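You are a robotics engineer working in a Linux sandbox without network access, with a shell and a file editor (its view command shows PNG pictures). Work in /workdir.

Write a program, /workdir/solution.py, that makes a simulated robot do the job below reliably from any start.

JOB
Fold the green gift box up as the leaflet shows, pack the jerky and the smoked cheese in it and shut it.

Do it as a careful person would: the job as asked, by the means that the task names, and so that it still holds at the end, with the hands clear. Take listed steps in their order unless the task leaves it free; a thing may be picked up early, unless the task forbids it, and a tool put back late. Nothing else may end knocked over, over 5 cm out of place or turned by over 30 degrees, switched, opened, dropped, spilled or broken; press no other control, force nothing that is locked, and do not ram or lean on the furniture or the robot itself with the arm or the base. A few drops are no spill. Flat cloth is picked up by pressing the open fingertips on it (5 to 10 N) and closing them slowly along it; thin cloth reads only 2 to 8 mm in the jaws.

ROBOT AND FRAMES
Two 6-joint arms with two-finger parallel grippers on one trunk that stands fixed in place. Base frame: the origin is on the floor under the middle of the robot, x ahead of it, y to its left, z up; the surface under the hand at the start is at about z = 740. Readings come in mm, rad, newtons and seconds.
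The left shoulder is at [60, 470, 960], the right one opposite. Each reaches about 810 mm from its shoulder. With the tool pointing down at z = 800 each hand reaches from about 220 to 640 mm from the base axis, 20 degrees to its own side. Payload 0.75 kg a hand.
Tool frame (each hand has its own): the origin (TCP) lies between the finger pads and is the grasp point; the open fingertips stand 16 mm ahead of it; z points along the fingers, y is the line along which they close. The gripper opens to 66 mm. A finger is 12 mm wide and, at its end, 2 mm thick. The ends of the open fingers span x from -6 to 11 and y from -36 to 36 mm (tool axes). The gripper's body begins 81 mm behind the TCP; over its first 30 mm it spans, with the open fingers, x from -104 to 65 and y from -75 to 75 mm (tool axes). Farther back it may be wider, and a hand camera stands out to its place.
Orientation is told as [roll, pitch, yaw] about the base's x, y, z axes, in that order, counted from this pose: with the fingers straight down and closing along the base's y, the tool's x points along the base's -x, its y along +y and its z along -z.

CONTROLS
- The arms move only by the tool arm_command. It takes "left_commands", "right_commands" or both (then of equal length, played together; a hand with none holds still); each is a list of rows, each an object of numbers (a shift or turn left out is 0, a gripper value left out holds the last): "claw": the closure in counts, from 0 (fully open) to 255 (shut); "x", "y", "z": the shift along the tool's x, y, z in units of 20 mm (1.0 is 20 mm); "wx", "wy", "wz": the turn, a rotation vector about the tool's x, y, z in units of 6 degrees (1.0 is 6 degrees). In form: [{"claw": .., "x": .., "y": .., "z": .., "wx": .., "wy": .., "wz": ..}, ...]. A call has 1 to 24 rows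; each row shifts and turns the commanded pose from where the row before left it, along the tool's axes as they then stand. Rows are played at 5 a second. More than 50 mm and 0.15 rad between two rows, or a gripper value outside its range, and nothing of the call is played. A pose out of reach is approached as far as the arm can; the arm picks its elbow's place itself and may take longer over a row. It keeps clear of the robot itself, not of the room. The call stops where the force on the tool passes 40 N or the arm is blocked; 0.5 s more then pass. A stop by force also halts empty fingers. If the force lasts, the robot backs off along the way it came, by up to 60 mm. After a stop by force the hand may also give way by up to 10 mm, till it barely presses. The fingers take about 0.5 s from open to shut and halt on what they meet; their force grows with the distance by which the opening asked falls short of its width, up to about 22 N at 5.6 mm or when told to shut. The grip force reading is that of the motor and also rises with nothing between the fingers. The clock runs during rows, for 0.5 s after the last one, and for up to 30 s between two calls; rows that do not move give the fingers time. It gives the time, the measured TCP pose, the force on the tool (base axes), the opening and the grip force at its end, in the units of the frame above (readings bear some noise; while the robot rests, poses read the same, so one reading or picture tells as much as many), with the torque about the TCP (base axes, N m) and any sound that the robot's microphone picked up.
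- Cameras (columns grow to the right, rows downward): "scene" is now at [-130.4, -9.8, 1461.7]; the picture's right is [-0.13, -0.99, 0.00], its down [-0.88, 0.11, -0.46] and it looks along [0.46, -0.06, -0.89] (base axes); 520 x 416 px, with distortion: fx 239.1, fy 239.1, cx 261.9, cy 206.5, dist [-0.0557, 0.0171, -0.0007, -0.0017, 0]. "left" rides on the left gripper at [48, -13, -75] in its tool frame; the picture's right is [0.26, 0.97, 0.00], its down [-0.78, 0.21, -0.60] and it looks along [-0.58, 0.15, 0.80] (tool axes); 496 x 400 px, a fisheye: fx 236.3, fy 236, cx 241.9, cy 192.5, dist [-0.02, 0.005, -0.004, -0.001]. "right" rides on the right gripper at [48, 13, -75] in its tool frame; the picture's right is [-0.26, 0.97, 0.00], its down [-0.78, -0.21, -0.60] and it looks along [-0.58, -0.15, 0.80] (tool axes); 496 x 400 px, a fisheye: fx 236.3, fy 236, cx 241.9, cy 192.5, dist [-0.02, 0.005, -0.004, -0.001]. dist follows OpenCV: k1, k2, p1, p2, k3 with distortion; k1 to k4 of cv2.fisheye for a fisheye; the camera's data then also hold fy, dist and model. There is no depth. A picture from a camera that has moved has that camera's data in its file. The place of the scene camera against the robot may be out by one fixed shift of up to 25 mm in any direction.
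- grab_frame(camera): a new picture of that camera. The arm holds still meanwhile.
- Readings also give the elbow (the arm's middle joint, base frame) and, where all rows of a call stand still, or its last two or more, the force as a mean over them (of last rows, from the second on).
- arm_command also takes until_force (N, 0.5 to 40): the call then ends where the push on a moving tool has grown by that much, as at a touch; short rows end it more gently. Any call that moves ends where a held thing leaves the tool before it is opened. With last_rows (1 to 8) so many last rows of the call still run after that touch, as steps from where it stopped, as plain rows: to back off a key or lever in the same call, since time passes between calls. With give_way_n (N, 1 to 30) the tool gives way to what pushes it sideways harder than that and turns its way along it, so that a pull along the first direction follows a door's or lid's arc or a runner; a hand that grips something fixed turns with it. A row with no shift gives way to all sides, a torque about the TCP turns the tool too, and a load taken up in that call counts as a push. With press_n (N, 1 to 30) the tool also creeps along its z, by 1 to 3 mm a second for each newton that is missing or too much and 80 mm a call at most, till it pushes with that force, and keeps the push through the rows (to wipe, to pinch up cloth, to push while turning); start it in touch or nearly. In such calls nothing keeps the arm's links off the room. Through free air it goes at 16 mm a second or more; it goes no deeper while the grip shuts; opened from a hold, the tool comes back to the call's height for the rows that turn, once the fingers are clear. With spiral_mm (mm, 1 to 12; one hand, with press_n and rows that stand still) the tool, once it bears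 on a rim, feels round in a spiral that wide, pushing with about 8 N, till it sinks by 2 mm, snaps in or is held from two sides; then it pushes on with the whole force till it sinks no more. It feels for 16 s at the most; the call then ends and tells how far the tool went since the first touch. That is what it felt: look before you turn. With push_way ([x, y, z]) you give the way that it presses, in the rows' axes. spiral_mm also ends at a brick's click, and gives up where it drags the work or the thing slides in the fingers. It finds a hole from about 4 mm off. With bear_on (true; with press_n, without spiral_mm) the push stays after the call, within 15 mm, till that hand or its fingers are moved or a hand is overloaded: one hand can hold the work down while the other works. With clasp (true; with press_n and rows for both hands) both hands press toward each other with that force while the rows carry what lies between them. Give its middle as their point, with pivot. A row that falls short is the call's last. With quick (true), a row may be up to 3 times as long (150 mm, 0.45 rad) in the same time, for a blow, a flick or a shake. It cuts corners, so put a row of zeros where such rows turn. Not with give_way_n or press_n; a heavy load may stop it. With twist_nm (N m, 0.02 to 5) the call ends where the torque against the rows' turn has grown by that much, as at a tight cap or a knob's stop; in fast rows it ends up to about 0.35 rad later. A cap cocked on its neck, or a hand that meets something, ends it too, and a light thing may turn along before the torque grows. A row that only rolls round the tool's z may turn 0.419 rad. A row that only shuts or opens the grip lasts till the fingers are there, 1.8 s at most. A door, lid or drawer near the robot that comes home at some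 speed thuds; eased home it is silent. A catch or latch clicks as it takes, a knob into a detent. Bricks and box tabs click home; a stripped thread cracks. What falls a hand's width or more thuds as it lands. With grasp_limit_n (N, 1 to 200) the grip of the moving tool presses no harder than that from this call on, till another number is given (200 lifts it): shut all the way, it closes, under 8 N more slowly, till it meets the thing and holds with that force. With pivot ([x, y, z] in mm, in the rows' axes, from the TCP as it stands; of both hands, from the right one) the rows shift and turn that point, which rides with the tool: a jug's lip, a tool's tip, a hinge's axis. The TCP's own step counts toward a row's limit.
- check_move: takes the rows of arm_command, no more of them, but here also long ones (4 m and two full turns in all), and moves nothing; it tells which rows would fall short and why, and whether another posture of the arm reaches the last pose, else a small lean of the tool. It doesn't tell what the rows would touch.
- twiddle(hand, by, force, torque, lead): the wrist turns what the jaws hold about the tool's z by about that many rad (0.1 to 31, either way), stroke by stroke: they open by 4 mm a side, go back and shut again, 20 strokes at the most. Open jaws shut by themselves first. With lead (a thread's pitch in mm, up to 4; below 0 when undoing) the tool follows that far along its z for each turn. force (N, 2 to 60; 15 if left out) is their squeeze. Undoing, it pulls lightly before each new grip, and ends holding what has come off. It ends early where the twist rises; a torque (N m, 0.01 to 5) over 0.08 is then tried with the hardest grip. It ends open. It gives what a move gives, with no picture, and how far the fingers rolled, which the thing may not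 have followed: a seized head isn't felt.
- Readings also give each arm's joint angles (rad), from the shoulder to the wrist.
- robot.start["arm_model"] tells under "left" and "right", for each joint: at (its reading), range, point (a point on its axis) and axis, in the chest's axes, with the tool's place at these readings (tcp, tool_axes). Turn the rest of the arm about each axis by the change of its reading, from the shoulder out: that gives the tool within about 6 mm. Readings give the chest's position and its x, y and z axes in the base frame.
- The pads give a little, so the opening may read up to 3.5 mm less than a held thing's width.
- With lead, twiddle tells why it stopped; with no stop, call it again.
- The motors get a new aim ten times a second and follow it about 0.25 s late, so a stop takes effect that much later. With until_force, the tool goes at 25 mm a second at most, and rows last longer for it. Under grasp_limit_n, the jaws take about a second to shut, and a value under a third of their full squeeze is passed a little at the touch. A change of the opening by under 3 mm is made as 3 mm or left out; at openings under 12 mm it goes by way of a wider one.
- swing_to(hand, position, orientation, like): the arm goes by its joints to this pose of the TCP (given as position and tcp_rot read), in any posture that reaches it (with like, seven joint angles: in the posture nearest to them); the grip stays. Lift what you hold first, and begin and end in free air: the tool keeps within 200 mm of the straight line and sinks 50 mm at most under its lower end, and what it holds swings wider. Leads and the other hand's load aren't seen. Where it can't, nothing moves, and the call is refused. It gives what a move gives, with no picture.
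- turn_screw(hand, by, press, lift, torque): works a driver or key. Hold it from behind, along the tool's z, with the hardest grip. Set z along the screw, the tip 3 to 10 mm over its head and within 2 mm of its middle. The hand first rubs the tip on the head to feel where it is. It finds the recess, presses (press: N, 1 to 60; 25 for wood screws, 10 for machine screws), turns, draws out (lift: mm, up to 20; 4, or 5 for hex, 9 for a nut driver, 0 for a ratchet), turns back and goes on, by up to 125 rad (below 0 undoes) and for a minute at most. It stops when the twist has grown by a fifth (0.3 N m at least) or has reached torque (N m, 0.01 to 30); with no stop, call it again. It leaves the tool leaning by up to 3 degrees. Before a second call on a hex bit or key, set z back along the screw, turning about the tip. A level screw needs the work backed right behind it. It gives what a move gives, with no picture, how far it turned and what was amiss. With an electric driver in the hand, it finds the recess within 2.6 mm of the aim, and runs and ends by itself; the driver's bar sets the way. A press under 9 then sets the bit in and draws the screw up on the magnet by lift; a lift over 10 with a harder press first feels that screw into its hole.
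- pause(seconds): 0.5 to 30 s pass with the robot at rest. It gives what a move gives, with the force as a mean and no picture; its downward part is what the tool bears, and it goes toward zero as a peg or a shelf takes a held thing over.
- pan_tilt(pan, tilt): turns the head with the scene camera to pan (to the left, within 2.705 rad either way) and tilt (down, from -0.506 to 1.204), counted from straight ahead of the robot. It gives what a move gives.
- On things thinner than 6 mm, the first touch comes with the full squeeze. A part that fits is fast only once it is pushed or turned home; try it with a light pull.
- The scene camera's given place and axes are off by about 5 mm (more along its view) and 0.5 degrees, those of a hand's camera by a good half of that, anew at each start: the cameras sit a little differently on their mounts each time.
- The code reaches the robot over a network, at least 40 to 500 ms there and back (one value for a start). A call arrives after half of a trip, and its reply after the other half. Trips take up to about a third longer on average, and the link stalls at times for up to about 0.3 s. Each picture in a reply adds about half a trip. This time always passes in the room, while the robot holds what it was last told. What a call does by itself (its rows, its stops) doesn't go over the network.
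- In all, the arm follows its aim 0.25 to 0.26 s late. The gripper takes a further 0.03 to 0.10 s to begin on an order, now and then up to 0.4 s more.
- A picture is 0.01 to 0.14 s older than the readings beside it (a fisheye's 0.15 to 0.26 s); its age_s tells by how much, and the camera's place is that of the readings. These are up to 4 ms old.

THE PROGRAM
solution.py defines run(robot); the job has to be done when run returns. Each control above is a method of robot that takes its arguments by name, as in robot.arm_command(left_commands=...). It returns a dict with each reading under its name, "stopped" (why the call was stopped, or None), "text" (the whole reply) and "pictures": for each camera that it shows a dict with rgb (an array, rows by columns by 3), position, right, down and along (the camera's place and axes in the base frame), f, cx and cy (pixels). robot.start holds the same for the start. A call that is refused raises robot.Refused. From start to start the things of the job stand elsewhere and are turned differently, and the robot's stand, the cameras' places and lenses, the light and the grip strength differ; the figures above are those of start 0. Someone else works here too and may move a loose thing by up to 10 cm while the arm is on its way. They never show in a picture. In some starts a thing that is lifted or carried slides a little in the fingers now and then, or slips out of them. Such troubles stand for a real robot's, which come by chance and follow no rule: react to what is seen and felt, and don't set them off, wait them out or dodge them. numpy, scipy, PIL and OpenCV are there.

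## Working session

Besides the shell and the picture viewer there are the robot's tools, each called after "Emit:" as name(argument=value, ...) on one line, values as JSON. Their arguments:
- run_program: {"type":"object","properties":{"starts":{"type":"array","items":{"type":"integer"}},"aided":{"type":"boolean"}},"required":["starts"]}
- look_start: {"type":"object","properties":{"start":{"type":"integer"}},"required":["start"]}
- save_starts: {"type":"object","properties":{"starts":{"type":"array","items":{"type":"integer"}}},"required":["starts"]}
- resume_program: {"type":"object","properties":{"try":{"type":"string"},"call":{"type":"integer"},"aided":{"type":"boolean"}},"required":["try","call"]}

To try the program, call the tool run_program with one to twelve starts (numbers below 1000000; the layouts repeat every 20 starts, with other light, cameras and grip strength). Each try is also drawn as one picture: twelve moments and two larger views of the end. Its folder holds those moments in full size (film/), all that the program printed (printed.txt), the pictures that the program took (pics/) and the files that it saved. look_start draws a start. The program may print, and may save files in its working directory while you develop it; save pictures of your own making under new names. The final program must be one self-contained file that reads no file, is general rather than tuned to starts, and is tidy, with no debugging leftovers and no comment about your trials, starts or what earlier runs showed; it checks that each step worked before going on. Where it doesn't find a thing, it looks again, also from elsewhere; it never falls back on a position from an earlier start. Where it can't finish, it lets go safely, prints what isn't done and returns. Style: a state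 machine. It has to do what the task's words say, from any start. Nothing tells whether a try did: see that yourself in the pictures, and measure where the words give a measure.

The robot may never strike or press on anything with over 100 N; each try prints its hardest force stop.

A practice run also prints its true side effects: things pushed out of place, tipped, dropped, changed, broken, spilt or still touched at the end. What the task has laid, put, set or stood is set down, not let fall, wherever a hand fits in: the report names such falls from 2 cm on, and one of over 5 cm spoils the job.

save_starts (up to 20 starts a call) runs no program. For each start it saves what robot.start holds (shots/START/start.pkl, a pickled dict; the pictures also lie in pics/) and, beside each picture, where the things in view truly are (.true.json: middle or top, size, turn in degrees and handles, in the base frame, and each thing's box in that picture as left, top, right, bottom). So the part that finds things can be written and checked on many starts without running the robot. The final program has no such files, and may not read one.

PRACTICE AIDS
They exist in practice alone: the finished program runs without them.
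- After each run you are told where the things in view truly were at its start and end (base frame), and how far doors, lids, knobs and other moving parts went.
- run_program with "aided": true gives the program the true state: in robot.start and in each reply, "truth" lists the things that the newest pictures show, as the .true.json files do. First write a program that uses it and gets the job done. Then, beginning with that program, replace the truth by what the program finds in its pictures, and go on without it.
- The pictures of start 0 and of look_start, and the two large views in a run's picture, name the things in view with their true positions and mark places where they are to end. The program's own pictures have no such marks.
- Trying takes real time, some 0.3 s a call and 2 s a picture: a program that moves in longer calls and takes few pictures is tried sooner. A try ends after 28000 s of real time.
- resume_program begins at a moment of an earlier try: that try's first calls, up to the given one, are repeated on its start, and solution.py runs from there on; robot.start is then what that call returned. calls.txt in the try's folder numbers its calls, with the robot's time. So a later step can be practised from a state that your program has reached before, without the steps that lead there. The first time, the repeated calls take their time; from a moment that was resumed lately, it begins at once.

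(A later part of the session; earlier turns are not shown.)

```bash
cd /workdir; wc -l dev/parts/*.py; cat dev/parts/4_job.py
```

```text
  223 dev/parts/1_base.py
  352 dev/parts/2_vision.py
  252 dev/parts/3_motion.py
  930 dev/parts/4_job.py
 1757 total
# ---------------------------------------------------------------- the job

def facing(azimuth, lean_azimuth=0, lean=0):
    """Tool axes whose camera looks down toward an azimuth, the wrist then leaning as told."""
    return turn(heading(lean_azimuth + 90), lean) @ tool(-Z, heading(azimuth + 90))


def over_front(u, v, z, lean, gap, force=NO_FORCE, pitch=0, finger=-1):
    """A way for the right hand, leaning back from the front wall, by its outer or inner fingertip."""
    axes = leaning(-90, lean, V)
    return by_finger(vec(u, v, z), turn(axes[:, 1], -pitch) @ axes, gap, finger, force)


def astride_front(u, z, gap, down=0, pitch=6, tilt=0):
    """A way astride the finished front wall, which may tip the box about the wall's foot."""
    way, tipped, foot = over_front(u, -78.3 - gap / 2, z, 0, gap, -down * Z, pitch), turn(U, tilt), -83.1 * V
    return way._replace(point=foot + tipped @ (way.point - foot), axes=tipped @ way.axes)


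def behind_lid(v, z, elevation, force=NO_FORCE):
    """A way for the open left hand behind the lid, by its upper fingertip."""
    return by_finger(vec(0, v, z), from_behind(elevation), OPEN, -1, force)


def against_lid(ajar, reach, elevation, force=NO_FORCE):
    """The same with that fingertip on the lid, which stands ajar by so many degrees."""
    point = on_lid(90, 90 - ajar, 134.7 + reach) - 2.5 * rising(270 - ajar)
    return behind_lid(point[1], point[2], elevation, force)


def footprint(pack, place, margin_along=0, margin_across=0):
    """Points that cover a pack lying at x, y, yaw."""
    along = np.linspace(-1, 1, 15)[:, None, None] * (pack.length / 2 + margin_along) * heading(place[2])
    across = np.linspace(-1, 1, 9)[None, :, None] * (pack.width / 2 + margin_across) * heading(place[2] + 90)
    return (vec(*place[:2], 0) + along + across).reshape(-1, 3)


class Job:
    """The state machine. A state is a method and its arguments.

    A state that ends leads on to the next one of STATES, or to the one that it returns. One
    that raises Trouble is tried again after the hands have let go, up to TRIES times.
    """

    STATES = [
        ("find_blank",), ("calibrate", "right"), ("calibrate", "left"), ("lay_out",), ("make_room",),
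        ("loosen_inner_wall",), ("raise_side", FAR), ("raise_side", NEAR),
        ("fold_ears", FAR), ("fold_ears", NEAR),
        ("crease_front",), ("roll_front",), ("latch_front",),
        ("raise_back",), ("fold_wing", NEAR), ("fold_wing", FAR), ("fold_flap",),
        ("pack", "smoked cheese"), ("pack", "jerky"), ("shut_lid",), ("press_lid",),
    ]
    TRIES = 4
    SIDES_Y, WALLS_Y, PACKING_Y = 170, 35, -5
    LEANS = [(0, 0, 0), (0, 10, 0), (15, 0, 0), (30, 0, 0), (30, 10, 0), (42, 0, 0), (30, 10, 20), (42, 0, 20),
             (42, 12, 0), (50, 12, 20)]
    RESTS = {"left": Way(vec(290, 420, 220), facing(-20), gap=OPEN),
             "right": Way(vec(310, -320, 200), facing(50), gap=OPEN)}

    def __init__(self, robot):
        self.rig = Rig(robot)
        self.box = self.rig.estimate
        self.left, self.right = self.rig.arms
        self.leaflet = None
        self.done = set()

    def run(self, state=STATES[0]):
        tries = Counter()
        while state:
            tries[state] += 1
            if tries[state] > self.TRIES:
                self.let_go()
                undone = self.STATES[self.STATES.index(state):]
                print("Not done:", ", ".join(" ".join(map(str, s)) for s in undone))
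                return
            try:
                following = self.STATES[self.STATES.index(state) + 1:] + [None]
                detour = getattr(self, state[0])(*state[1:])
                self.done.add(state)
                state = detour or following[0]
            except Trouble as trouble:
                print(f"{state[0]}: {trouble}")
                self.let_go()
        print("The box is folded, packed and shut.")

    # ---- what all states use

    def let_go(self):
        """Frees the hand that moved last, then the one that held for it, and takes both out of the way."""
        rig = self.rig
        for arm in sorted(rig.arms, key=lambda arm: arm is not rig.last_moved):
            for step in (self.draw_back, rig.take_up, self.rest):
                try:
                    step(arm)
                except Trouble as trouble:
                    print(f"letting go: {trouble}")

    def draw_back(self, arm):
        """Lifts a shut and empty hand; any other opens and draws back along its fingers."""
        rig, here = self.rig, self.rig.here(arm)
        if arm.opening < 1:
            rig.lift(arm, 40)
            return
        arm.pressing, gap = False, min(OPEN, max(arm.opening + 12, 24))
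        rig.open(arm, gap)
        if here.point[2] < 200:
            rig.go(arm, [shifted(here, -60 * here.axes[:, 2])._replace(gap=min(OPEN, gap + 20))], 20, slack=np.inf)

    def rest(self, arm):
        """Takes a hand up and to its own side, out of the scene camera's way."""
        self.rig.use(vec(0, 0, 0))
        way, here = self.RESTS[arm.name], self.rig.here(arm)
        if here.point[2] < 110:
            self.rig.lift(arm, 110 - here.point[2])
        self.rig.travel(arm, way, wait=0)
        self.rig.use(self.box.pose)

    def look(self, arm, way=None, unsure=(), needed=True):
        """Finds the box with a hand's camera, from a way if one is given, else with the scene camera."""
        rig = self.rig
        if way is not None:
            rig.travel(arm, way)
        rig.pause(0.5)
        found = self.box.observe(rig.picture(arm.name), unsure)
        if needed and not found and not self.box.observe(rig.picture("scene"), unsure):
            raise Trouble("the box is not to be seen")
        rig.use(self.box.pose)
        return found

    def approach(self, arm, way, unsure=()):
        """Looks from a way near the box, and anew as long as the box turns out to have moved."""
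        for _ in range(3):
            before = self.box.pose
            self.box.expect_pose(before)
            self.look(arm, way, unsure)
            if np.linalg.norm((self.box.pose - before) * [1, 1, 2]) < 20:
                return
        raise Trouble("the box does not lie still")

    def overlook(self, unsure=()):
        """Looks down on the whole box with the left hand."""
        self.approach(self.left, Way(vec(-50, 90, 150), facing(-55), gap=OPEN), unsure)

    def is_at(self, x, y):
        return bool(np.all(np.abs(self.box.pose - [x, y, 0]) < [7, 12, 4]))

    @property
    def work_x(self):
        """How far from the robot the box is worked on, with room for the hands before the leaflet."""
        return np.clip(self.leaflet - 172, 330, 368)

    @property
    def front_x(self):
        """The same for the front wall, at which both arms are nearly stretched."""
        return min(self.work_x, 340)

    # ---- finding things and learning the arms' errors

    def find_blank(self):
        rig = self.rig
        for arm in rig.arms:
            rig.take_up(arm)
            self.rest(arm)
        self.box.expect_pose(vec(380, 100, 0))
        if not self.box.observe(rig.picture("scene"), anywhere=True):
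            rig.use(vec(0, 0, 0))
            rig.travel(self.left, Way(vec(290, 180, 300), facing(-30)))
            rig.pause(0.5)
            if not self.box.observe(rig.picture("left"), anywhere=True):
                raise Trouble("the blank is not to be seen")

    def calibrate(self, hand):
        """Looks at the flat blank from many sides with one hand."""
        rig, arm = self.rig, self.left if hand == "left" else self.right
        if arm is self.left:
            middle = max(self.box.pose[1] + 90, 120)
            views = [(290, 150, 220, facing(-50)), (280, 0, 140, facing(10)), (330, -70, 130, facing(80)),
                     (300, 150, 120, facing(0, 90, 50)), (330, 130, 120, facing(-90, 90, -10)),
                     (360, 140, 120, facing(-170, 90, 40)), (370, 0, 130, facing(-170))]
        else:
            middle = min(self.box.pose[1] - 130, -60)
            views = [(300, -80, 220, facing(60)), (290, 40, 130, facing(10)), (330, 130, 130, facing(-60, -100, 20)),
                     (290, 0, 100, facing(0, -90, 45)), (330, -20, 110, facing(90, -90, 10)),
                     (370, 20, 110, facing(160, -90, 35)), (370, 20, 130, facing(140))]
        seen = 0
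        for x, y, z, axes in views:
            rig.use(vec(0, middle, 0))
            seen += self.look(arm, Way(vec(x, y, z), axes), needed=False)
        if seen < 4:
            raise Trouble(f"the {hand} camera saw too little of the blank")
        self.rest(arm)

    def set_finger_on_blank(self, arm):
        """Presses the left fingertips on the flat lid or the right ones on the flat front wall."""
        rig = self.rig
        v, axes = (200, tool(-Z, U)) if arm is self.left else (-110, leaning(-110, 28, -U))
        rig.use(self.box.pose)
        u = np.clip(350 - rig.to_base(Way(v * V, axes))[0][0], -55, 55)
        self.look(arm, Way(vec(u, v, 90), rig.rotation.T @ axes, gap=OPEN))
        height = CARD + max(6 * axes[2, 0], -11 * axes[2, 0])
        way = Way(vec(u, v, height), rig.rotation.T @ axes, gap=0)
        rig.go(arm, [shifted(way, 50 * Z)], wait=0)
        rig.press(arm, way, 10)
        self.box.touched(arm.name, arm.q, TABLE + height)

    def find_leaflet(self):
        """The x of the foot of the leaflet that stands behind the box."""
        view, xs = self.rig.picture("scene"), np.arange(420.0, 700, 3)
        paper = self.box.from_above(view, view.white, xs, np.arange(0.0, 400, 8), 0) > 0.6
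        paper = cv2.erode(paper.astype(np.uint8), np.ones((5, 1)), anchor=(0, 0))
        feet = np.where(paper.any(0), xs[paper.argmax(0)], xs[-1])
        return np.percentile(feet, 12)

    # ---- moving the box

    def drag_blank(self, x, y):
        """Slides the blank over the table with a fingertip of each hand."""
        rig, force = self.rig, 10
        for arm in rig.arms:
            self.set_finger_on_blank(arm)
        start, goal = self.box.pose, vec(x, y, 0)
        count = int(np.linalg.norm((goal - start) * [1, 1, 3.5]) / 12) + 1
        paths = []
        for arm in rig.arms:
            rig.use(start)
            spot, (last, axes), path = rig.felt(arm), arm.tip(arm.aim), []
            for t in np.arange(1, count + 1) / count:
                rig.use(start + (goal - start) * t)
                point = rig.to_base(Way(spot, axes))[0]
                path.append(Way(point - TABLE * Z, axes, force * (0.45 * unit((point - last) * [1, 1, 0] + 1e-9) - Z)))
                last, arm.pressing = point, False
            paths.append(path + [path[-1]._replace(force=-force * Z), path[-1]._replace(force=NO_FORCE)])
        rig.use(vec(0, 0, 0))
        self.box.expect_pose(goal)
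        rig.go_both(*paths, wait=0)
        rig.go_both(*([shifted(rig.here(arm), 110 * Z)] for arm in rig.arms), wait=0)
        self.rest(self.right)

    def carry_by_side(self, x, y):
        """Shifts the half folded box with the left hand, by its near side."""
        rig, left = self.rig, self.left
        way = Way(vec(-SIDE_HINGE, 30, 28), tool(-Z, -U))
        rig.travel(left, shifted(way, 55 * Z)._replace(gap=50), wait=0)
        rig.go(left, [way])
        if rig.grip(left, 15) < 1:
            raise Trouble("the side is not between the fingers")
        rig.go(left, [shifted(way, 3 * Z)], wait=0)
        self.box.expect_pose(vec(x, y, 0))
        rig.use(self.box.pose)
        rig.go(left, [shifted(way, 3 * Z), way], 15)
        rig.open(left, 50)
        rig.lift(left, 55)

    def carry_by_front(self, x, y):
        """Shifts the box by its front wall, which the right hand holds."""
        rig = self.rig
        way = rig.here(self.right)
        self.box.expect_pose(vec(x, y, 0))
        rig.go(self.right, [way], wait=0)
        rig.use(self.box.pose)
        rig.go(self.right, [way], 15)

    def bring_to(self, x, y, unsure=()):
        """Looks at the open box and shifts it until it lies square at x, y."""
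        for _ in range(3):
            self.overlook(unsure)
            if self.is_at(x, y):
                return
            if ("raise_side", NEAR) in self.done:
                self.carry_by_side(x, y)
            else:
                self.drag_blank(x, y)
        raise Trouble("the box does not stay where it is put")

    def side_station(self, su):
        """The far side is folded well before the leaflet, the near one well off the robot's base."""
        return (np.clip(self.leaflet - 185, 310, 385) if su == FAR else 389), self.SIDES_Y

    def lay_out(self):
        self.leaflet = self.find_leaflet()
        self.drag_blank(*self.side_station(FAR))
        self.overlook()
        self.look(self.left, Way(vec(0, -167, 90), tool(-Z, V)), needed=False)
        self.look(self.left, Way(vec(100, 50, 90), tool(-Z, U)), needed=False)
        self.rest(self.left)
        self.look(self.right, Way(vec(-40, -250, 100), leaning(-90, 40, V), gap=OPEN), needed=False)
        self.rest(self.right)
        self.box.observe(self.rig.picture("scene"))
        self.box.end_calibration()

    # ---- the sides and their ears

    def lever_up(self, hinge, outward, length, jaws, start, top, inset=7):
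        """Bends a flat panel up: one fingertip presses inside its hinge, the other tips its edge."""
        rig, left, force = self.rig, self.left, 18

        def opened(roll, gap=OPEN, down=0):
            axes = tool(sin(roll) * outward - cos(roll) * Z, jaws * (cos(roll) * outward + sin(roll) * Z))
            return by_finger(hinge - inset * outward + CARD * Z, axes, gap, -jaws, -down * Z)

        def squeezing(roll, down):
            return opened(roll, np.interp(roll, rolls, gaps), down)._replace(gap=0)

        angles = np.arange(start, 110.0)
        along, up = length * cos(angles) + inset, length * sin(angles) - CARD / 2
        depth = along[0] * sin(2) + up[0] * cos(2)
        gaps = np.sqrt(along ** 2 + up ** 2 - depth ** 2)
        rolls = np.degrees(np.arctan2(up, along) - np.arctan2(depth, gaps))
        rig.press(left, opened(-2), force)
        rig.go(left, [squeezing(-2, force)], 1.5, wait=2, grasp_limit_n=10)
        if not 45 < left.opening < 64:
            raise Trouble("the fingers have not caught the card's edge")
        rig.go(left, [squeezing(roll, force - max(roll, 0) / 12) for roll in np.linspace(-2, top, top // 4 + 2)[1:]], wait=3)
        rig.go(left, [squeezing(top, 5), opened(top, down=2)], wait=0)
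        left.pressing = False
        rig.go(left, [shifted(opened(roll), min(8, 4 + 4 * i) * Z)
                      for i, roll in enumerate(np.linspace(top, -2, top // 6 + 2))], angle=0.14, wait=0)

    def loosen_inner_wall(self):
        """Bends the inner wall up a little, so that a finger can get under it later."""
        self.bring_to(*self.side_station(FAR))
< truncated lines 328-642 >
...g is not between the fingers")

        rig.travel(left, holding(start, off=100, gap=40), wait=0)
        rig.go(left, [holding(start)])
        if start < 70:
            pinch()
            rig.go(left, [holding(a) for a in [*np.arange(start + 8, 88, 8), 88, 80, 72]], angle=0.142, wait=0)
            start = 72
            self.box.expect(wing, 45, 15)
        rig.go(left, [holding(start, gap=14), holding(start), holding(start, 1)], angle=0.142, wait=0)
        pinch()
        rig.go(left, [holding(a, 1) for a in np.linspace(start, top, 12)[1:]], angle=0.142)
        rig.pause(4)
        rig.go(left, [holding(a, 1) for a in np.linspace(top, 90, 9)[1:]], angle=0.142, wait=0)
        rig.open(left, 24)
        rig.go(left, [holding(90, 1, 50), shifted(holding(90, 1, 50), 50 * along)], wait=0)
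        self.box.expect(wing, 86)
        self.box.expect("flap", -15, 10)
        self.box.expect("back", back, 2)
        self.look_at_lid([wing])
        if self.box.angle(wing) < 75:
            raise Trouble(f"a wing stands at only {self.box.angle(wing):.0f} degrees")

    def fold_flap(self, top=122, low=18):
        rig, left = self.rig, self.left
        self.hold_box_at(self.WALLS_Y)
        back, lid, start = self.box.angle("back"), self.box.angle("lid"), max(self.box.angle("flap"), -12)

        def holding(back_wall, angle, off=0, gap=None):
            slope = back_wall + lid + angle
            return Way(on_lid(back_wall, lid, FLAP_HINGE) + (14 + off) * rising(slope), from_behind(slope), gap=gap)

        rig.travel(left, holding(back, start, 70, 50), wait=0)
        rig.go(left, [holding(back, start)])
        if rig.grip(left) < 1:
            raise Trouble("the flap is not between the fingers")
        rig.go(left, [holding(np.interp(a, [start, start + 85], [back, low]), a)
                      for a in np.linspace(start, top, 18)[1:]], angle=0.142)
        rig.pause(3)
        rig.go(left, [holding(np.interp(a, [68, top], [back, low]), a) for a in np.linspace(top, 68, 7)[1:]],
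               angle=0.142, wait=0)
        rig.open(left, 24)
        rig.go(left, [holding(back, 68, 50)], wait=0)
        self.box.expect("flap", 68)
        self.box.expect("back", 33)
        self.look_at_lid(["back", "flap"])
        if self.box.angle("flap") < 45:
            raise Trouble("the flap has not stayed up")
        self.carry_by_front(self.work_x, self.PACKING_Y)
        self.release_front()
        self.rest(left)

    # ---- the food

    def grasp_axes(self, place, upright=False):
        """The most upright tool axes with which the right hand can take a pack at x, y, yaw.

        A far pack is taken with the wrist pitched, rolled and at last twisted; the jaws then turn it.
        """
        point = vec(*place[:2], TABLE + 7)
        inward = unit((self.right.chain.points[0] - point) * [1, 1, 0])
        for (pitch, roll, twist), *signs in product(self.LEANS[:1] if upright else self.LEANS, (1, -1), (1, -1)):
            along = heading(place[2] + signs[0] * twist)
            along *= np.sign(along @ inward)
            across = np.cross(Z, along)
            axes = turn(along, signs[1] * roll) @ turn(across, pitch) @ tool(-Z, -across)
            if self.can_hold(point, axes):
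                return axes
        return None

    def can_hold(self, point, axes):
        """Whether the right hand has room and reach to spare for a pose in the base frame."""
        outward = unit((point - self.right.chain.points[0]) * [1, 1, 0])
        body = point + np.array([(x, y, -97) for x in (-104, 65) for y in (-75, 75)]) @ axes.T
        return (np.all((body[:, 0] > PLATE_EDGE + 35) | (body[:, 2] > PLATE_TOP + 35))
                and self.right.joints(point + 25 * outward, axes) is not None)

    def search_table(self, name):
        """Finds a pack on the table with the scene camera, or else with the right hand's."""
        rig, corners = self.rig, ((220, -480), (700, 120))
        self.rest(self.right)
        score, place = self.box.find_pack(rig.picture("scene"), name, *corners)
        for way in (Way(vec(320, -280, 260), facing(30)), Way(vec(400, -150, 260), facing(-60))):
            if score < 0.27:
                rig.use(vec(0, 0, 0))
                rig.travel(self.right, way)
                rig.pause(0.5)
                score, place = self.box.find_pack(rig.picture("right"), name, *corners)
        if score < 0.27:
            raise Trouble(f"the {name} is not to be seen")
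        return place

    def close_look(self, name, place):
        """Looks at a pack from close by and at a slant, against the glare of its film."""
        rig, right, best = self.rig, self.right, (0.27, None)
        rig.use(vec(0, 0, 0))
        for swing in (0, 60, -60):
            inward = unit((right.chain.points[0] - vec(*place[:2], 0)) * [1, 1, 0])
            azimuth = np.degrees(np.arctan2(-inward[1], -inward[0])) + swing
            spot = vec(*place[:2], 75) - 70 * heading(azimuth)
            spot += inward * max(0, np.linalg.norm((spot - right.chain.points[0])[:2]) - 560)
            rig.travel(right, Way(np.maximum(spot, [260, -450, 0]), facing(azimuth), gap=OPEN))
            rig.pause(0.5)
            found = self.box.find_pack(rig.picture("right"), name, place[:2] - 120, place[:2] + 120)
            if found[0] > best[0] and np.linalg.norm(found[1][:2] - place[:2]) > 25:
                place, best = found[1], found
                continue
            best = max(best, found, key=lambda f: f[0])
            if best[0] > 0.55:
                break
        if best[1] is None:
            raise Trouble(f"the {name} is not where it was")
        return best[1]

    def pick(self, name, place, axes):
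        rig, right = self.rig, self.right
        rig.use(vec(0, 0, 0))
        way = Way(vec(*place[:2], 7 + abs(axes[2, 1]) * 25), axes, gap=OPEN)
        rig.travel(right, shifted(way, 60 * Z), wait=0)
        rig.go(right, [shifted(way, 25 * Z), way], 20, wait=2)
        if not -5 < rig.grip(right, 6, wait=7) - PACKS[name].width < 10:
            raise Trouble(f"the {name} is not between the fingers")
        rig.go(right, [shifted(way, 32 * Z)._replace(gap=0)], 15, wait=0, carrying=True)
        return way.point[2]

    def put(self, name, way):
        """Lowers the held pack onto what is under a way and lets it go."""
        rig, right, width = self.rig, self.right, PACKS[name].width
        if right.opening < width - 6:
            raise Trouble(f"the {name} has slipped out of the fingers")
        rig.go(right, [shifted(way, 18 * Z)], 20, wait=0, carrying=True)
        rig.go(right, [way._replace(force=-2 * Z)], 6, carrying=True)
        rig.open(right, width + 9)
        rig.lift(right, 85)

    def in_the_way(self, name, place):
        """Whether a pack lies where the box or the hands will have to go."""
        x, y, _ = footprint(PACKS[name], place, 5, 5).T
        front, work = self.front_x, self.work_x
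        zones = ((-255, front - 60, front + 30), (-230, front - 80, front + 75), (-175, front - 100, work + 100),
                 (-130, front - 130, work + 130), (-40, 0, work + 190))
        return any(np.any((y > right) & (x > near) & (x < far)) for right, near, far in zones)

    def set_aside(self, name, place):
        """Moves a pack to the nearest bare spot where it is out of the way and easy to take."""
        rig, pack = self.rig, PACKS[name]
        self.rest(self.right)
        view = rig.picture("scene")
        bare = view.woody & (view.light > -0.4) & (view.yellow < 0.14)
        place = self.close_look(name, place)
        axes, camera = self.grasp_axes(place), self.box.camera(view, self.box.x)[:2]
        if axes is None:
            raise Trouble(f"the {name} is out of reach")
        yaw = np.degrees(np.arctan2(axes[0, 1], -axes[1, 1]))
        spots = [vec(x, y, yaw + twist) for x in range(300, 521, 15) for y in range(-400, -159, 15)
                 for twist in (0, 45, -45)]
        for spot in sorted(spots, key=lambda s: np.linalg.norm(s - [*place[:2], yaw])):
            points = footprint(pack, spot, 12, 30)
            off = (points - vec(*place[:2], 0)) @ turn(Z, place[2])
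            own = np.all(np.abs(off[:, :2]) < vec(pack.length, pack.width) / 2 + 16, 1)
            free = own | (view.sample(bare, view.project(points + TABLE * Z, *camera)) > 0.5)
            turned = turn(Z, spot[2] - yaw) @ axes
            if (free.all() and not self.in_the_way(name, spot + [0, 8, 0])
                    and self.can_hold(vec(*spot[:2], TABLE + 7), turned)
                    and self.grasp_axes(spot, upright=True) is not None):
                way = Way(vec(*spot[:2], self.pick(name, place, axes) + 0.5), turned)
                rig.travel(self.right, shifted(way, 32 * Z), wait=0, carrying=True)
                self.put(name, way)
                return spot
        raise Trouble(f"there is no bare spot for the {name}")

    def make_room(self):
        for name in PACKS:
            place = self.search_table(name)
            if self.in_the_way(name, place):
                self.set_aside(name, place)
        self.rest(self.right)

    def look_inside(self):
        """Looks into the open box with the right hand and tells where each pack lies in it."""
        rig = self.rig
        rig.use(self.box.pose)
        self.approach(self.right, Way(vec(0, -115, 130), facing(90, -90, -5), gap=OPEN), ["back"])
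        view, middle, inside = self.rig.last_view, self.box.pose[:2], {}
        for name in PACKS:
            score, place = self.box.find_pack(view, name, middle - 70, middle + 70)
            if score > 0.2:
                inside[name] = place
        return inside

    def lies_well(self, name, place):
        """Whether a pack in the box leaves room for the wings and the flap."""
        u, v, _ = ((footprint(PACKS[name], place) - vec(*self.box.pose[:2], 0)) @ turn(Z, self.box.pose[2])).T
        return np.abs(u).max() < 75 and -64 < v.min() and v.max() < 80

    def pack(self, name):
        rig, right = self.rig, self.right
        place = self.look_inside().get(name)
        if place is None:
            place = self.search_table(name)
            if self.grasp_axes(place, upright=True) is None:
                place = self.set_aside(name, place)
            place = self.close_look(name, place)
        elif self.lies_well(name, place):
            return
        axes = self.grasp_axes(place, upright=True)
        if axes is None:
            raise Trouble(f"the {name} is out of reach")
        height = self.pick(name, place, axes)
        rig.use(self.box.pose)
        way, here = Way(vec(PACKS[name].slot, 6, height + CARD + 0.5), tool(-Z, -U)), rig.here(right)
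        if here.point[1] < -175:
            rig.travel(right, Way(vec(here.point[0], -175, here.point[2]), here.axes), wait=0, carrying=True)
        rig.go(right, [shifted(rig.here(right), 40 * Z)], wait=0, carrying=True)
        rig.travel(right, shifted(way, 68 * Z), carrying=True)
        self.put(name, way)
        place = self.look_inside().get(name)
        if place is None or not self.lies_well(name, place):
            raise Trouble(f"the {name} does not lie as it should in the box")

    # ---- shutting the box

    def shut_lid(self):
        """The left hand brings the lid over, the right one backs the box and then tucks the flap in."""
        rig, left, right = self.rig, self.left, self.right
        self.hold_box_at(self.PACKING_Y)

        def bearing(ajar, reach, elevation):
            return against_lid(ajar, reach, elevation, 3 * rising(270 - ajar))

        def tucking(ajar, flap, off=0, force=0):
            slope = 180 - ajar + flap
            point = on_lid(90, 90 - ajar, FLAP_HINGE) + 25 * rising(slope) - (2.5 + off) * rising(slope + 90)
            return over_front(*point, 58, 0, force * rising(slope + 90), 4)

        def backing(z, lean, gap, force=0):
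            return over_front(10, -83.5, z, lean, gap, force * V, 4)

        rig.travel(left, behind_lid(320, 150, 30), wait=0)
        rig.go(left, [behind_lid(280, 88, 25), behind_lid(215, 82, 25)])
        rig.go(left, [behind_lid(165, 100, 30), behind_lid(125, 118, 38),
                      against_lid(90, 68, 45), against_lid(84, 65, 46, -V)], 15)
        rig.go(right, [astride_front(10, 18, 0), backing(22, 0, 18), backing(38, 0, 18, 2), backing(39, 15, 20, 2),
                       backing(40, 32, 24, 3), backing(42, 48, 26, 3)], wait=0)
        rig.go(left, [bearing(74, 62, 48), bearing(64, 59, 50), bearing(56, 57, 52)], 8)
        rig.go(left, [bearing(48, 55, 54), bearing(44, 54, 55)], 5)
        rig.go(right, [over_front(10, -92, 52, 50, 26, pitch=4), over_front(0, -125, 75, 58, 0, pitch=4)], wait=0)
        rig.go(left, [bearing(36, 53, 55), bearing(28, 52, 55), bearing(22, 52, 55)], 5)
        rig.go(right, [tucking(22, 60, 22), tucking(22, 66)], 10)
        rig.go_both([against_lid(22, 52, 55, -3 * Z - push * V) for push in (2, 4)],
                    [tucking(22, 85, 0, 3), tucking(22, 102, 0, 4), tucking(22, 116, 0, 5)], 5, wait=2)
        rig.go_both([against_lid(ajar, 52, 55, -4 * Z - 4 * V) for ajar in (19, 16, 13)],
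                    [tucking(ajar, 94 + ajar, 0, 5) for ajar in (19, 16, 13)], 10, wait=2)
        rig.go_both([against_lid(13, 52, 55, -4 * Z)], [tucking(13, 100, 5), tucking(13, 100, 35)], 12)
        rig.go(left, [against_lid(7, 52, 55, -4 * Z)], wait=2)
        self.box.expect("back", 90, 1)
        self.box.expect("lid", 85, 4)
        self.box.expect("flap", 92, 2)
        for su in (FAR, NEAR):
            self.box.expect(("wing", su), 88, 1)
            self.box.expect(("ear", su, BACK), 89.5, 1)

    def press_lid(self):
        """Presses the lid and the front wall's top down flush, and sees that they stay so."""
        rig, right, axes = self.rig, self.right, leaning(-90, 30, V)
        rig.travel(right, Way(vec(0, -100, 120), axes, gap=0), wait=0)
        rig.go(right, [Way(vec(0, -58, 105), axes), Way(vec(0, -60, 70), axes, -2 * Z)])
        rig.lift(self.left, 60)
        self.rest(self.left)
        aim = 64
        for _ in range(5):
            rig.go(right, [Way(vec(0, -60, aim), axes, -4 * Z)], 4, wait=3)
            proud = rig.felt(right)[2] - 56.5
            if proud < 1:
                break
            aim -= min(0.8 * proud + 0.5, 5)
        rig.lift(right, 50)
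        self.box.expect("lid", 90, 3)
        self.look_at_shut_box()
        on_wall = Way(vec(0, -77, 56), tool(-Z, -U), gap=0)
        rig.travel(right, shifted(on_wall, 40 * Z), wait=0)
        rig.press(right, on_wall, 24)
        rig.pause(3)
        rig.lift(right, 50)
        self.look_at_shut_box()
        self.rest(right)

    def look_at_shut_box(self):
        self.look(self.right, Way(vec(0, -200, 130), facing(90, -90, 10), gap=OPEN), ["lid"])
        if self.box.angle("lid") < 85:
            raise Trouble("the lid is not down")


def run(robot):
    Job(robot).run()
```

```bash
cd /workdir; sed -n 326,645p dev/parts/4_job.py
```

```text
        self.rig.lift(self.left, 80)
        self.box.expect("inner", 16)

    def sweep_side(self, su, start, top):
        """Pushes a side over with the outer fingertip, so far that it springs back to upright."""
        rig, left, outward = self.rig, self.left, su * U
        hinge, axes = su * SIDE_HINGE * U + 50 * V, tool(-Z, outward)

        def pushing(angle, share=1):
            normal, force = cos(angle) * Z - sin(angle) * outward, np.interp(angle, [start, start + 10, 90, 132, 150], [1, 3, 3, 5, 9])
            if angle <= 90:
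                point = (SIDE_HEIGHT * cos(angle) + 1.5) * outward + max(3, SIDE_HEIGHT * sin(angle) - 13) * Z
                return by_finger(hinge + point, axes, OPEN, 1, -share * force * outward)
            point = (SIDE_HEIGHT - 13) * (cos(angle) * outward + sin(angle) * Z) + 1.5 * (Z - normal)
            return by_finger(hinge + point, axes, OPEN, 1, share * force * normal)

        rig.go(left, [pushing(a) for a in np.linspace(start, 90, 8)], 10, wait=0)
        rig.go(left, [pushing(a) for a in (100, 112, 124, 135, 142, 147, top)], 10, wait=2)
        rig.pause(3)
        clear = by_finger(hinge + 16 * outward + (SIDE_HEIGHT + 15) * Z, axes, OPEN, 1)
        rig.go(left, [pushing(a, 0) for a in (130, 110, 90)] + [clear], 15, wait=0)

    def raise_side(self, su):
        rig, left, side, outward = self.rig, self.left, ("side", su), su * U
        hinge, axes = su * SIDE_HINGE * U + 50 * V, tool(-Z, outward)
        hold, above = Way(vec(0, -65, CARD), leaning(-105, 40, V), gap=0), Way(hinge - 10 * outward + 95 * Z, axes, gap=OPEN)
        self.bring_to(*self.side_station(su))
        rig.travel(left, above, wait=0)
        rig.travel(self.right, shifted(hold, 67 * Z), wait=0)
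        rig.press(self.right, hold, 20)
        self.approach(left, above, [side])
        for top in (152, 156, 160):
            angle = self.box.angle(side)
            if angle > 85:
                break
            self.box.expect(side, angle, 20)
            if angle < 15:
                rig.go(left, [shifted(above, 35 * outward - 40 * Z)], wait=0)
                if angle < 7:
                    self.lever_up(hinge, outward, SIDE_HEIGHT, 1, 0, 24)
                self.lever_up(hinge, outward, SIDE_HEIGHT, 1, max(angle, 11), 36)
                angle = 20
            else:
                beside = hinge + (SIDE_HEIGHT * cos(angle) + 10) * outward
                rig.go(left, [by_finger(beside + z * Z, axes, OPEN, 1)
                              for z in (70, max(5, SIDE_HEIGHT * sin(angle) - 14))], 15)
            self.sweep_side(su, min(angle + 5, 80), top)
            self.box.expect(side, 88)
            for sv in (FRONT, BACK):
                self.box.expect(("ear", su, sv), -20, 10)
            self.look(left, shifted(above, -20 * outward), [side])
        rig.lift(self.right, 60)
        rig.travel(self.right, shifted(hold, vec(0, -160, 80)), wait=0)
        if self.box.angle(side) < 83:
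            raise Trouble(f"a side stands at only {self.box.angle(side):.0f} degrees")

    def fold_ear(self, su, sv):
        """Turns an ear in; a back one so far that the back wall can later rise past it."""
        rig, left, ear = self.rig, self.left, ("ear", su, sv)
        top, radius, height = (152, 34, 32) if sv == FRONT else (165, 42, 37)

        def holding(angle, up=0, gap=None):
            along = cos(angle) * sv * V - sin(angle) * su * U
            return Way(vec(su * SIDE_HINGE, sv * EAR_HINGE, height + up) + radius * along,
                       tool(-Z, np.cross(su * along, Z)), gap=gap)

        start = self.box.angle(ear) if self.box.angle(ear) > 25 else -22
        rig.travel(left, holding(start, 45, 52), wait=0)
        rig.go(left, [holding(start)])
        if rig.grip(left, 15) < 1:
            raise Trouble("an ear is not between the fingers")
        rig.go(left, [holding(a) for a in np.linspace(start, top, int((top - start) / 8) + 2)[1:]], angle=0.142)
        rig.pause(3)
        held = left.opening > 1
        rig.go(left, [holding(a) for a in np.linspace(top, 90, 11)[1:]], angle=0.142, wait=0)
        rig.open(left, 30)
        rig.lift(left, 45)
        self.box.expect(ear, top / 2 + 9 if held else 40, 3 if held else 20)
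        if not held:
            raise Trouble("an ear slipped out of the fingers")

    def fold_ears(self, su):
        rig, ears = self.rig, [("ear", su, sv) for sv in (FRONT, BACK)]
        x = max(self.work_x, 349) if su == NEAR else self.work_x
        self.bring_to(x, self.SIDES_Y, unsure=ears)
        hold = Way(vec(max(-su * 65, 290 - x), -178, CARD), leaning(-85, 29, heading(-su * 42)), gap=0)
        rig.travel(self.right, shifted(hold, 50 * Z), wait=0)
        rig.press(self.right, hold, 18)
        for ear in ears:
            if self.box.angle(ear) < 78:
                self.fold_ear(*ear[1:])
        self.box.expect("inner", 7)
        rig.lift(self.right, 50)
        rig.go(self.right, [shifted(rig.here(self.right), vec(su * 40, -90, 40))], wait=0)

    # ---- the double front wall

    def hold_floor(self):
        """Has the left hand hold the box down at the place where the front wall is folded."""
        if not self.left.pressing:
            way = Way(vec(0, 22, CARD), leaning(90, 33, V), gap=0)
            self.make_room()
            self.bring_to(self.front_x, self.WALLS_Y, ["front", "inner"])
            self.rig.travel(self.left, shifted(way, 87 * Z), wait=0)
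            self.rig.press(self.left, way, 24)

    def front_folds(self):
        """The front wall's angle and the inner wall's slope."""
        return self.box.angle("front"), sum(self.box.angle(hinge) for hinge in ("front", "top", "inner"))

    def get_under_inner_wall(self):
        """Slips a fingertip under the low inner wall and lifts that until it lies along the finger.

        The card's edge sticks on the pad, so the finger goes deeper only as the wall rises.
        """
        rig, right, gap = self.rig, self.right, 58
        self.approach(right, Way(vec(-40, -240, 110), leaning(-90, 35, V), gap=OPEN), ["inner"])

        def skimming(v, z):
            return over_front(0, v, z, 50, gap)

        def under(front, reach, below, lean, gap, force=0):
            return over_front(*on_inner_wall(front, 3, 11, reach, CARD / 2 + below), lean, gap, force * rising(80 - front))

        rig.travel(right, skimming(-208, 50), wait=0)
        rig.go(right, [skimming(-208, 14), skimming(-206, 2)], 10)
        rig.go(right, [skimming(-196, 3.5), skimming(-184, 4.5), under(8, 38, 4.5, 49, gap, 2),
                       under(20, 30, 3.5, 46, gap, 2), under(30, 22, 0, 44, gap, 2)], 8)
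        rig.go(right, [under(30, 22, 0, 44, g) for g in [*np.arange(gap - 11, 2, -11), 0]], wait=3, grasp_limit_n=200)

    def crease_front(self):
        """Creases the inner wall on the table and lifts the front wall by it."""
        rig, right = self.rig, self.right

        def holding(front, slope, force=NO_FORCE, out=0, gap=None):
            return Way(on_inner_wall(front, 0, slope - front, reach + out, 0), leaning(-90, 90 - slope, V), force, gap)

        self.hold_floor()
        (front, slope), reach = self.front_folds(), 22
        if front > 25 and slope > 70:
            return
        if slope < 42:
            self.get_under_inner_wall()
        else:
            rig.travel(right, holding(front, slope, out=63, gap=36), wait=0)
            rig.go(right, [holding(front, slope)])
            rig.grip(right)
        if right.opening < 1:
            raise Trouble("the inner wall is not between the fingers")
        hinges = rig.felt(right) + np.arange(50.0)[:, None] * rig.here(right).axes[:, 2] - FRONT_HINGE * V - CARD / 2 * Z
        reach = np.clip(np.count_nonzero(np.hypot(*hinges[:, 1:].T) > 59.5), 18, 40)
        rig.go(right, [holding(15, 44), holding(0, 44), holding(0, 44, -10 * Z)], 10)
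        rig.go(right, [holding(0, slope, -10 * Z) for slope in np.linspace(44, 98, 8)[1:]], angle=0.142)
        rig.pause(2)
        rig.go(right, [holding(f, 96, 3 * rising(90 - f), 5) for f in range(0, 71, 14)], 12)
        rig.pause(2)
        for hinge, angle in (("front", 36), ("top", 3), ("inner", 48)):
            self.box.expect(hinge, angle, 3)
        if right.opening < 1:
            raise Trouble("the inner wall slipped out of the fingers")
        rig.go(right, [holding(52, 92, out=5), holding(34, 88, out=5)], 16, wait=0)
        rig.open(right, 27)
        rig.lift(right, 40)

    def roll_front(self):
        """Rolls the inner wall over the ears into the box and squeezes the double wall shut."""
        rig, right, u = self.rig, self.right, 64
        if not self.left.pressing:
            return ("crease_front",)

        def behind(v, z, lean, gap, force=NO_FORCE):
            return over_front(u, v, z, lean, gap, force, finger=1)

        def spanning(front, top, inner, lean, force, reach=36, pitch=0):
            point, normal = on_inner_wall(front, top, inner, reach), rising(270 - front)
            gap = (1.5 - (point - FRONT_HINGE * V - 1.5 * Z) @ normal) / -(leaning(-90, lean, V)[:, 1] @ normal)
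            return over_front(u, *point[1:], lean, min(gap, OPEN), force, pitch, finger=1)

        rig.travel(right, behind(-165, 108, 35, 40), wait=0, grasp_limit_n=10)
        rig.go(right, [behind(-160, 80, 50, 46), behind(-150, 68, 55, 46)], 20)
        rig.go(right, [behind(-132, 70, 55, 46), behind(-105, 77, 55, 46, V), spanning(65, 4, 74, 54, 1.5 * V - Z),
                       spanning(76, 5, 76, 46, 1.5 * V - 2 * Z), spanning(85, 8, 80, 35, V - 3 * Z)], 8)
        for hinge, angle in (("front", 52), ("top", 25), ("inner", 72)):
            self.box.expect(hinge, angle, 8)
        rig.go(right, [spanning(*folds, V - 7 * Z, 38, pitch) for *folds, pitch in (
            (88, 10, 102, 26, -1), (89, 12, 120, 18, -2), (90, 26, 124, 10, -5), (90, 44, 122, 4, -7))], 6)
        for height in (22, 20, 18, 18):
            rig.go(right, [astride_front(u, 20, 0, 4, -8)], wait=4, grasp_limit_n=200)
            if 5 < right.opening < 11:
                return
            rig.go(right, [over_front(u, -85, height, 0, min(right.opening + 8, 40), -7 * Z, -8)], wait=3)
        raise Trouble("the front wall does not close between the fingers")

    def latch_front(self):
        """Presses the wall's top down till the tabs click, while the right hand keeps the wall shut.

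        That grip is eased until the inner wall slides in it. Tabs that miss their slots are
        relieved and squeezed over them again.
        """
        rig, left, right, clicks = self.rig, self.left, self.right, self.rig.clicks
        if not left.pressing:
            return ("crease_front",)
        floor, aside, height = rig.here(left), Way(vec(-70, 50, 105), leaning(180, 2, -U)), rig.felt(right)[2]

        def on_top(z, force=0):
            return Way(vec(-72, -76, z), aside.axes, -force * Z, 0)

        def caging(gap, force):
            return astride_front(64, height, gap, force, -8)

        rig.go(right, [caging(0, 8)], wait=0)
        rig.lift(left, 80)
        rig.travel(left, aside, wait=0)
        rig.go(left, [shifted(on_top(80), -10 * U), on_top(70)])
        rig.go(left, [on_top(60)], 4)
        left.pressing = True
        for force in (26, 28, 30):
            rig.go_both([on_top(58.5, 12), on_top(57, 20), on_top(56, force)], [caging(0, 12)])
            for limit in (10, 7, 5, 3):
                if rig.clicks == clicks:
                    rig.go(right, [caging(0, limit + 2)], wait=3, grasp_limit_n=limit)
            rig.go(right, [caging(0, 3), caging(13, 3)], wait=3)
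            if rig.clicks > clicks:
                rig.pause(3)
                break
            rig.go(left, [on_top(58.5, 6)])
            rig.go(right, [caging(0, 6)], wait=4, grasp_limit_n=200)
        rig.lift(left, 35)
        rig.go(left, [aside], wait=0)
        if rig.clicks == clicks:
            rig.travel(left, shifted(floor, 87 * Z), wait=0)
            rig.press(left, floor, 24)
            rig.open(right, 40)
            raise Trouble("the tabs did not click")
        for hinge, angle in (("front", 90), ("top", 86), ("inner", 94)):
            self.box.expect(hinge, angle, 1)
        for su in (FAR, NEAR):
            for hinge in (("side", su), ("ear", su, FRONT)):
                self.box.expect(hinge, 89.5, 1)
        rig.go(left, [shifted(aside, vec(20, 70, 50))], wait=0)
        self.release_front()

    # ---- the back wall and the lid

    def clamp_front(self, down=14):
        """Holds the box by the middle of its front wall and presses it on the table."""
        rig, right = self.rig, self.right
        if not 5 < right.opening < 13:
            rig.travel(right, astride_front(10, 80, 36), wait=0)
            rig.go(right, [astride_front(10, 18, 36)])
            if not 5 < rig.grip(right) < 13:
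                raise Trouble("the front wall is not between the fingers")
        rig.go(right, [astride_front(10, 18 - down / 7, 0, down)])

    def release_front(self):
        self.rig.open(self.right, 24)
        self.rig.lift(self.right, 80)

    def look_at_lid(self, unsure=("back",)):
        self.approach(self.left, Way(vec(-60, 250, 230), facing(-40), gap=OPEN), unsure)

    def hold_box_at(self, y, x=None):
        """Looks at the box and has the right hand hold it square at its place."""
        x = x or self.work_x
        self.look_at_lid()
        if not self.is_at(x, y):
            self.clamp_front(0)
            self.carry_by_front(x, y)
            self.look_at_lid()
        self.clamp_front()

    def raise_back(self):
        """Tips the box to get a finger under the lid, and lifts the back wall upright by it."""
        rig, left, right = self.rig, self.left, self.right
        self.hold_box_at(self.WALLS_Y)

        def under(back, lid, elevation):
            return by_finger(on_lid(back, lid, 285) - 1.5 * rising(elevation + 90), from_behind(elevation), OPEN, 1)

        rig.travel(left, Way(vec(0, 375, 125), from_behind(25), gap=OPEN), wait=0)
        tilt = np.clip(15 - 0.6 * self.box.angle("back"), 0, 15)
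        rig.go(right, [astride_front(10, 18, 0, 5, tilt=tilt)], angle=0.06, wait=2)
        rig.go(left, [Way(vec(0, 345, 100), from_behind(25)), Way(vec(0, 285, 85), from_behind(25))])
        rig.go(right, [astride_front(10, 18, 0, 5), astride_front(10, 16, 0, 14)], angle=0.06)
        rig.go(left, [under(*pose) for pose in (
            (12, 6, 35), (25, 14, 50), (40, 18, 62), (58, 18, 70), (72, 18, 76), (86, 18, 80))], 25)
        rig.pause(2)
        rig.go(left, [under(*pose) for pose in ((65, 10, 68), (45, 4, 55), (36, 0, 42))], 25, wait=0)
        rig.go(left, [shifted(rig.here(left), 70 * rising(45))], wait=0)
        self.box.expect("back", 38)
        self.box.expect("lid", 0, 2)
        self.look_at_lid(["back", "lid"])
        if self.box.angle("back") < 28:
            raise Trouble("the back wall has not stayed up")

    def fold_wing(self, su, top=156, slant=33):
        """Turns a wing in two grips; the second is slanted to keep the fingers off the lid."""
        rig, left, wing = self.rig, self.left, ("wing", su)
        self.hold_box_at(self.WALLS_Y, max(self.work_x, 358) if su == NEAR else self.work_x)
        back, lid, start = self.box.angle("back"), self.box.angle("lid"), self.box.angle(wing)
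        along, normal = rising(back + lid), rising(back + lid + 90)

        def holding(angle, slanted=0, off=0, gap=None):
            out = cos(angle) * su * U + sin(angle) * normal
            wrist = cos(slanted * slant) * along + sin(slanted * slant) * out
            point = on_lid(back, lid, 245 + 3 * slanted) + su * WING_HINGE * U + (35 - 2 * slanted) * out
            return Way(point + off * wrist, tool(-wrist, np.cross(out, along)), gap=gap)

        def pinch():
            if rig.grip(left) < 1:
                raise Trouble("a wing is not between the fingers")

        rig.travel(left, holding(start, off=100, gap=40), wait=0)
        rig.go(left, [holding(start)])
        if start < 70:
            pinch()
            rig.go(left, [holding(a) for a in [*np.arange(start + 8, 88, 8), 88, 80, 72]], angle=0.142, wait=0)
            start = 72
            self.box.expect(wing, 45, 15)
        rig.go(left, [holding(start, gap=14), holding(start), holding(start, 1)], angle=0.142, wait=0)
```

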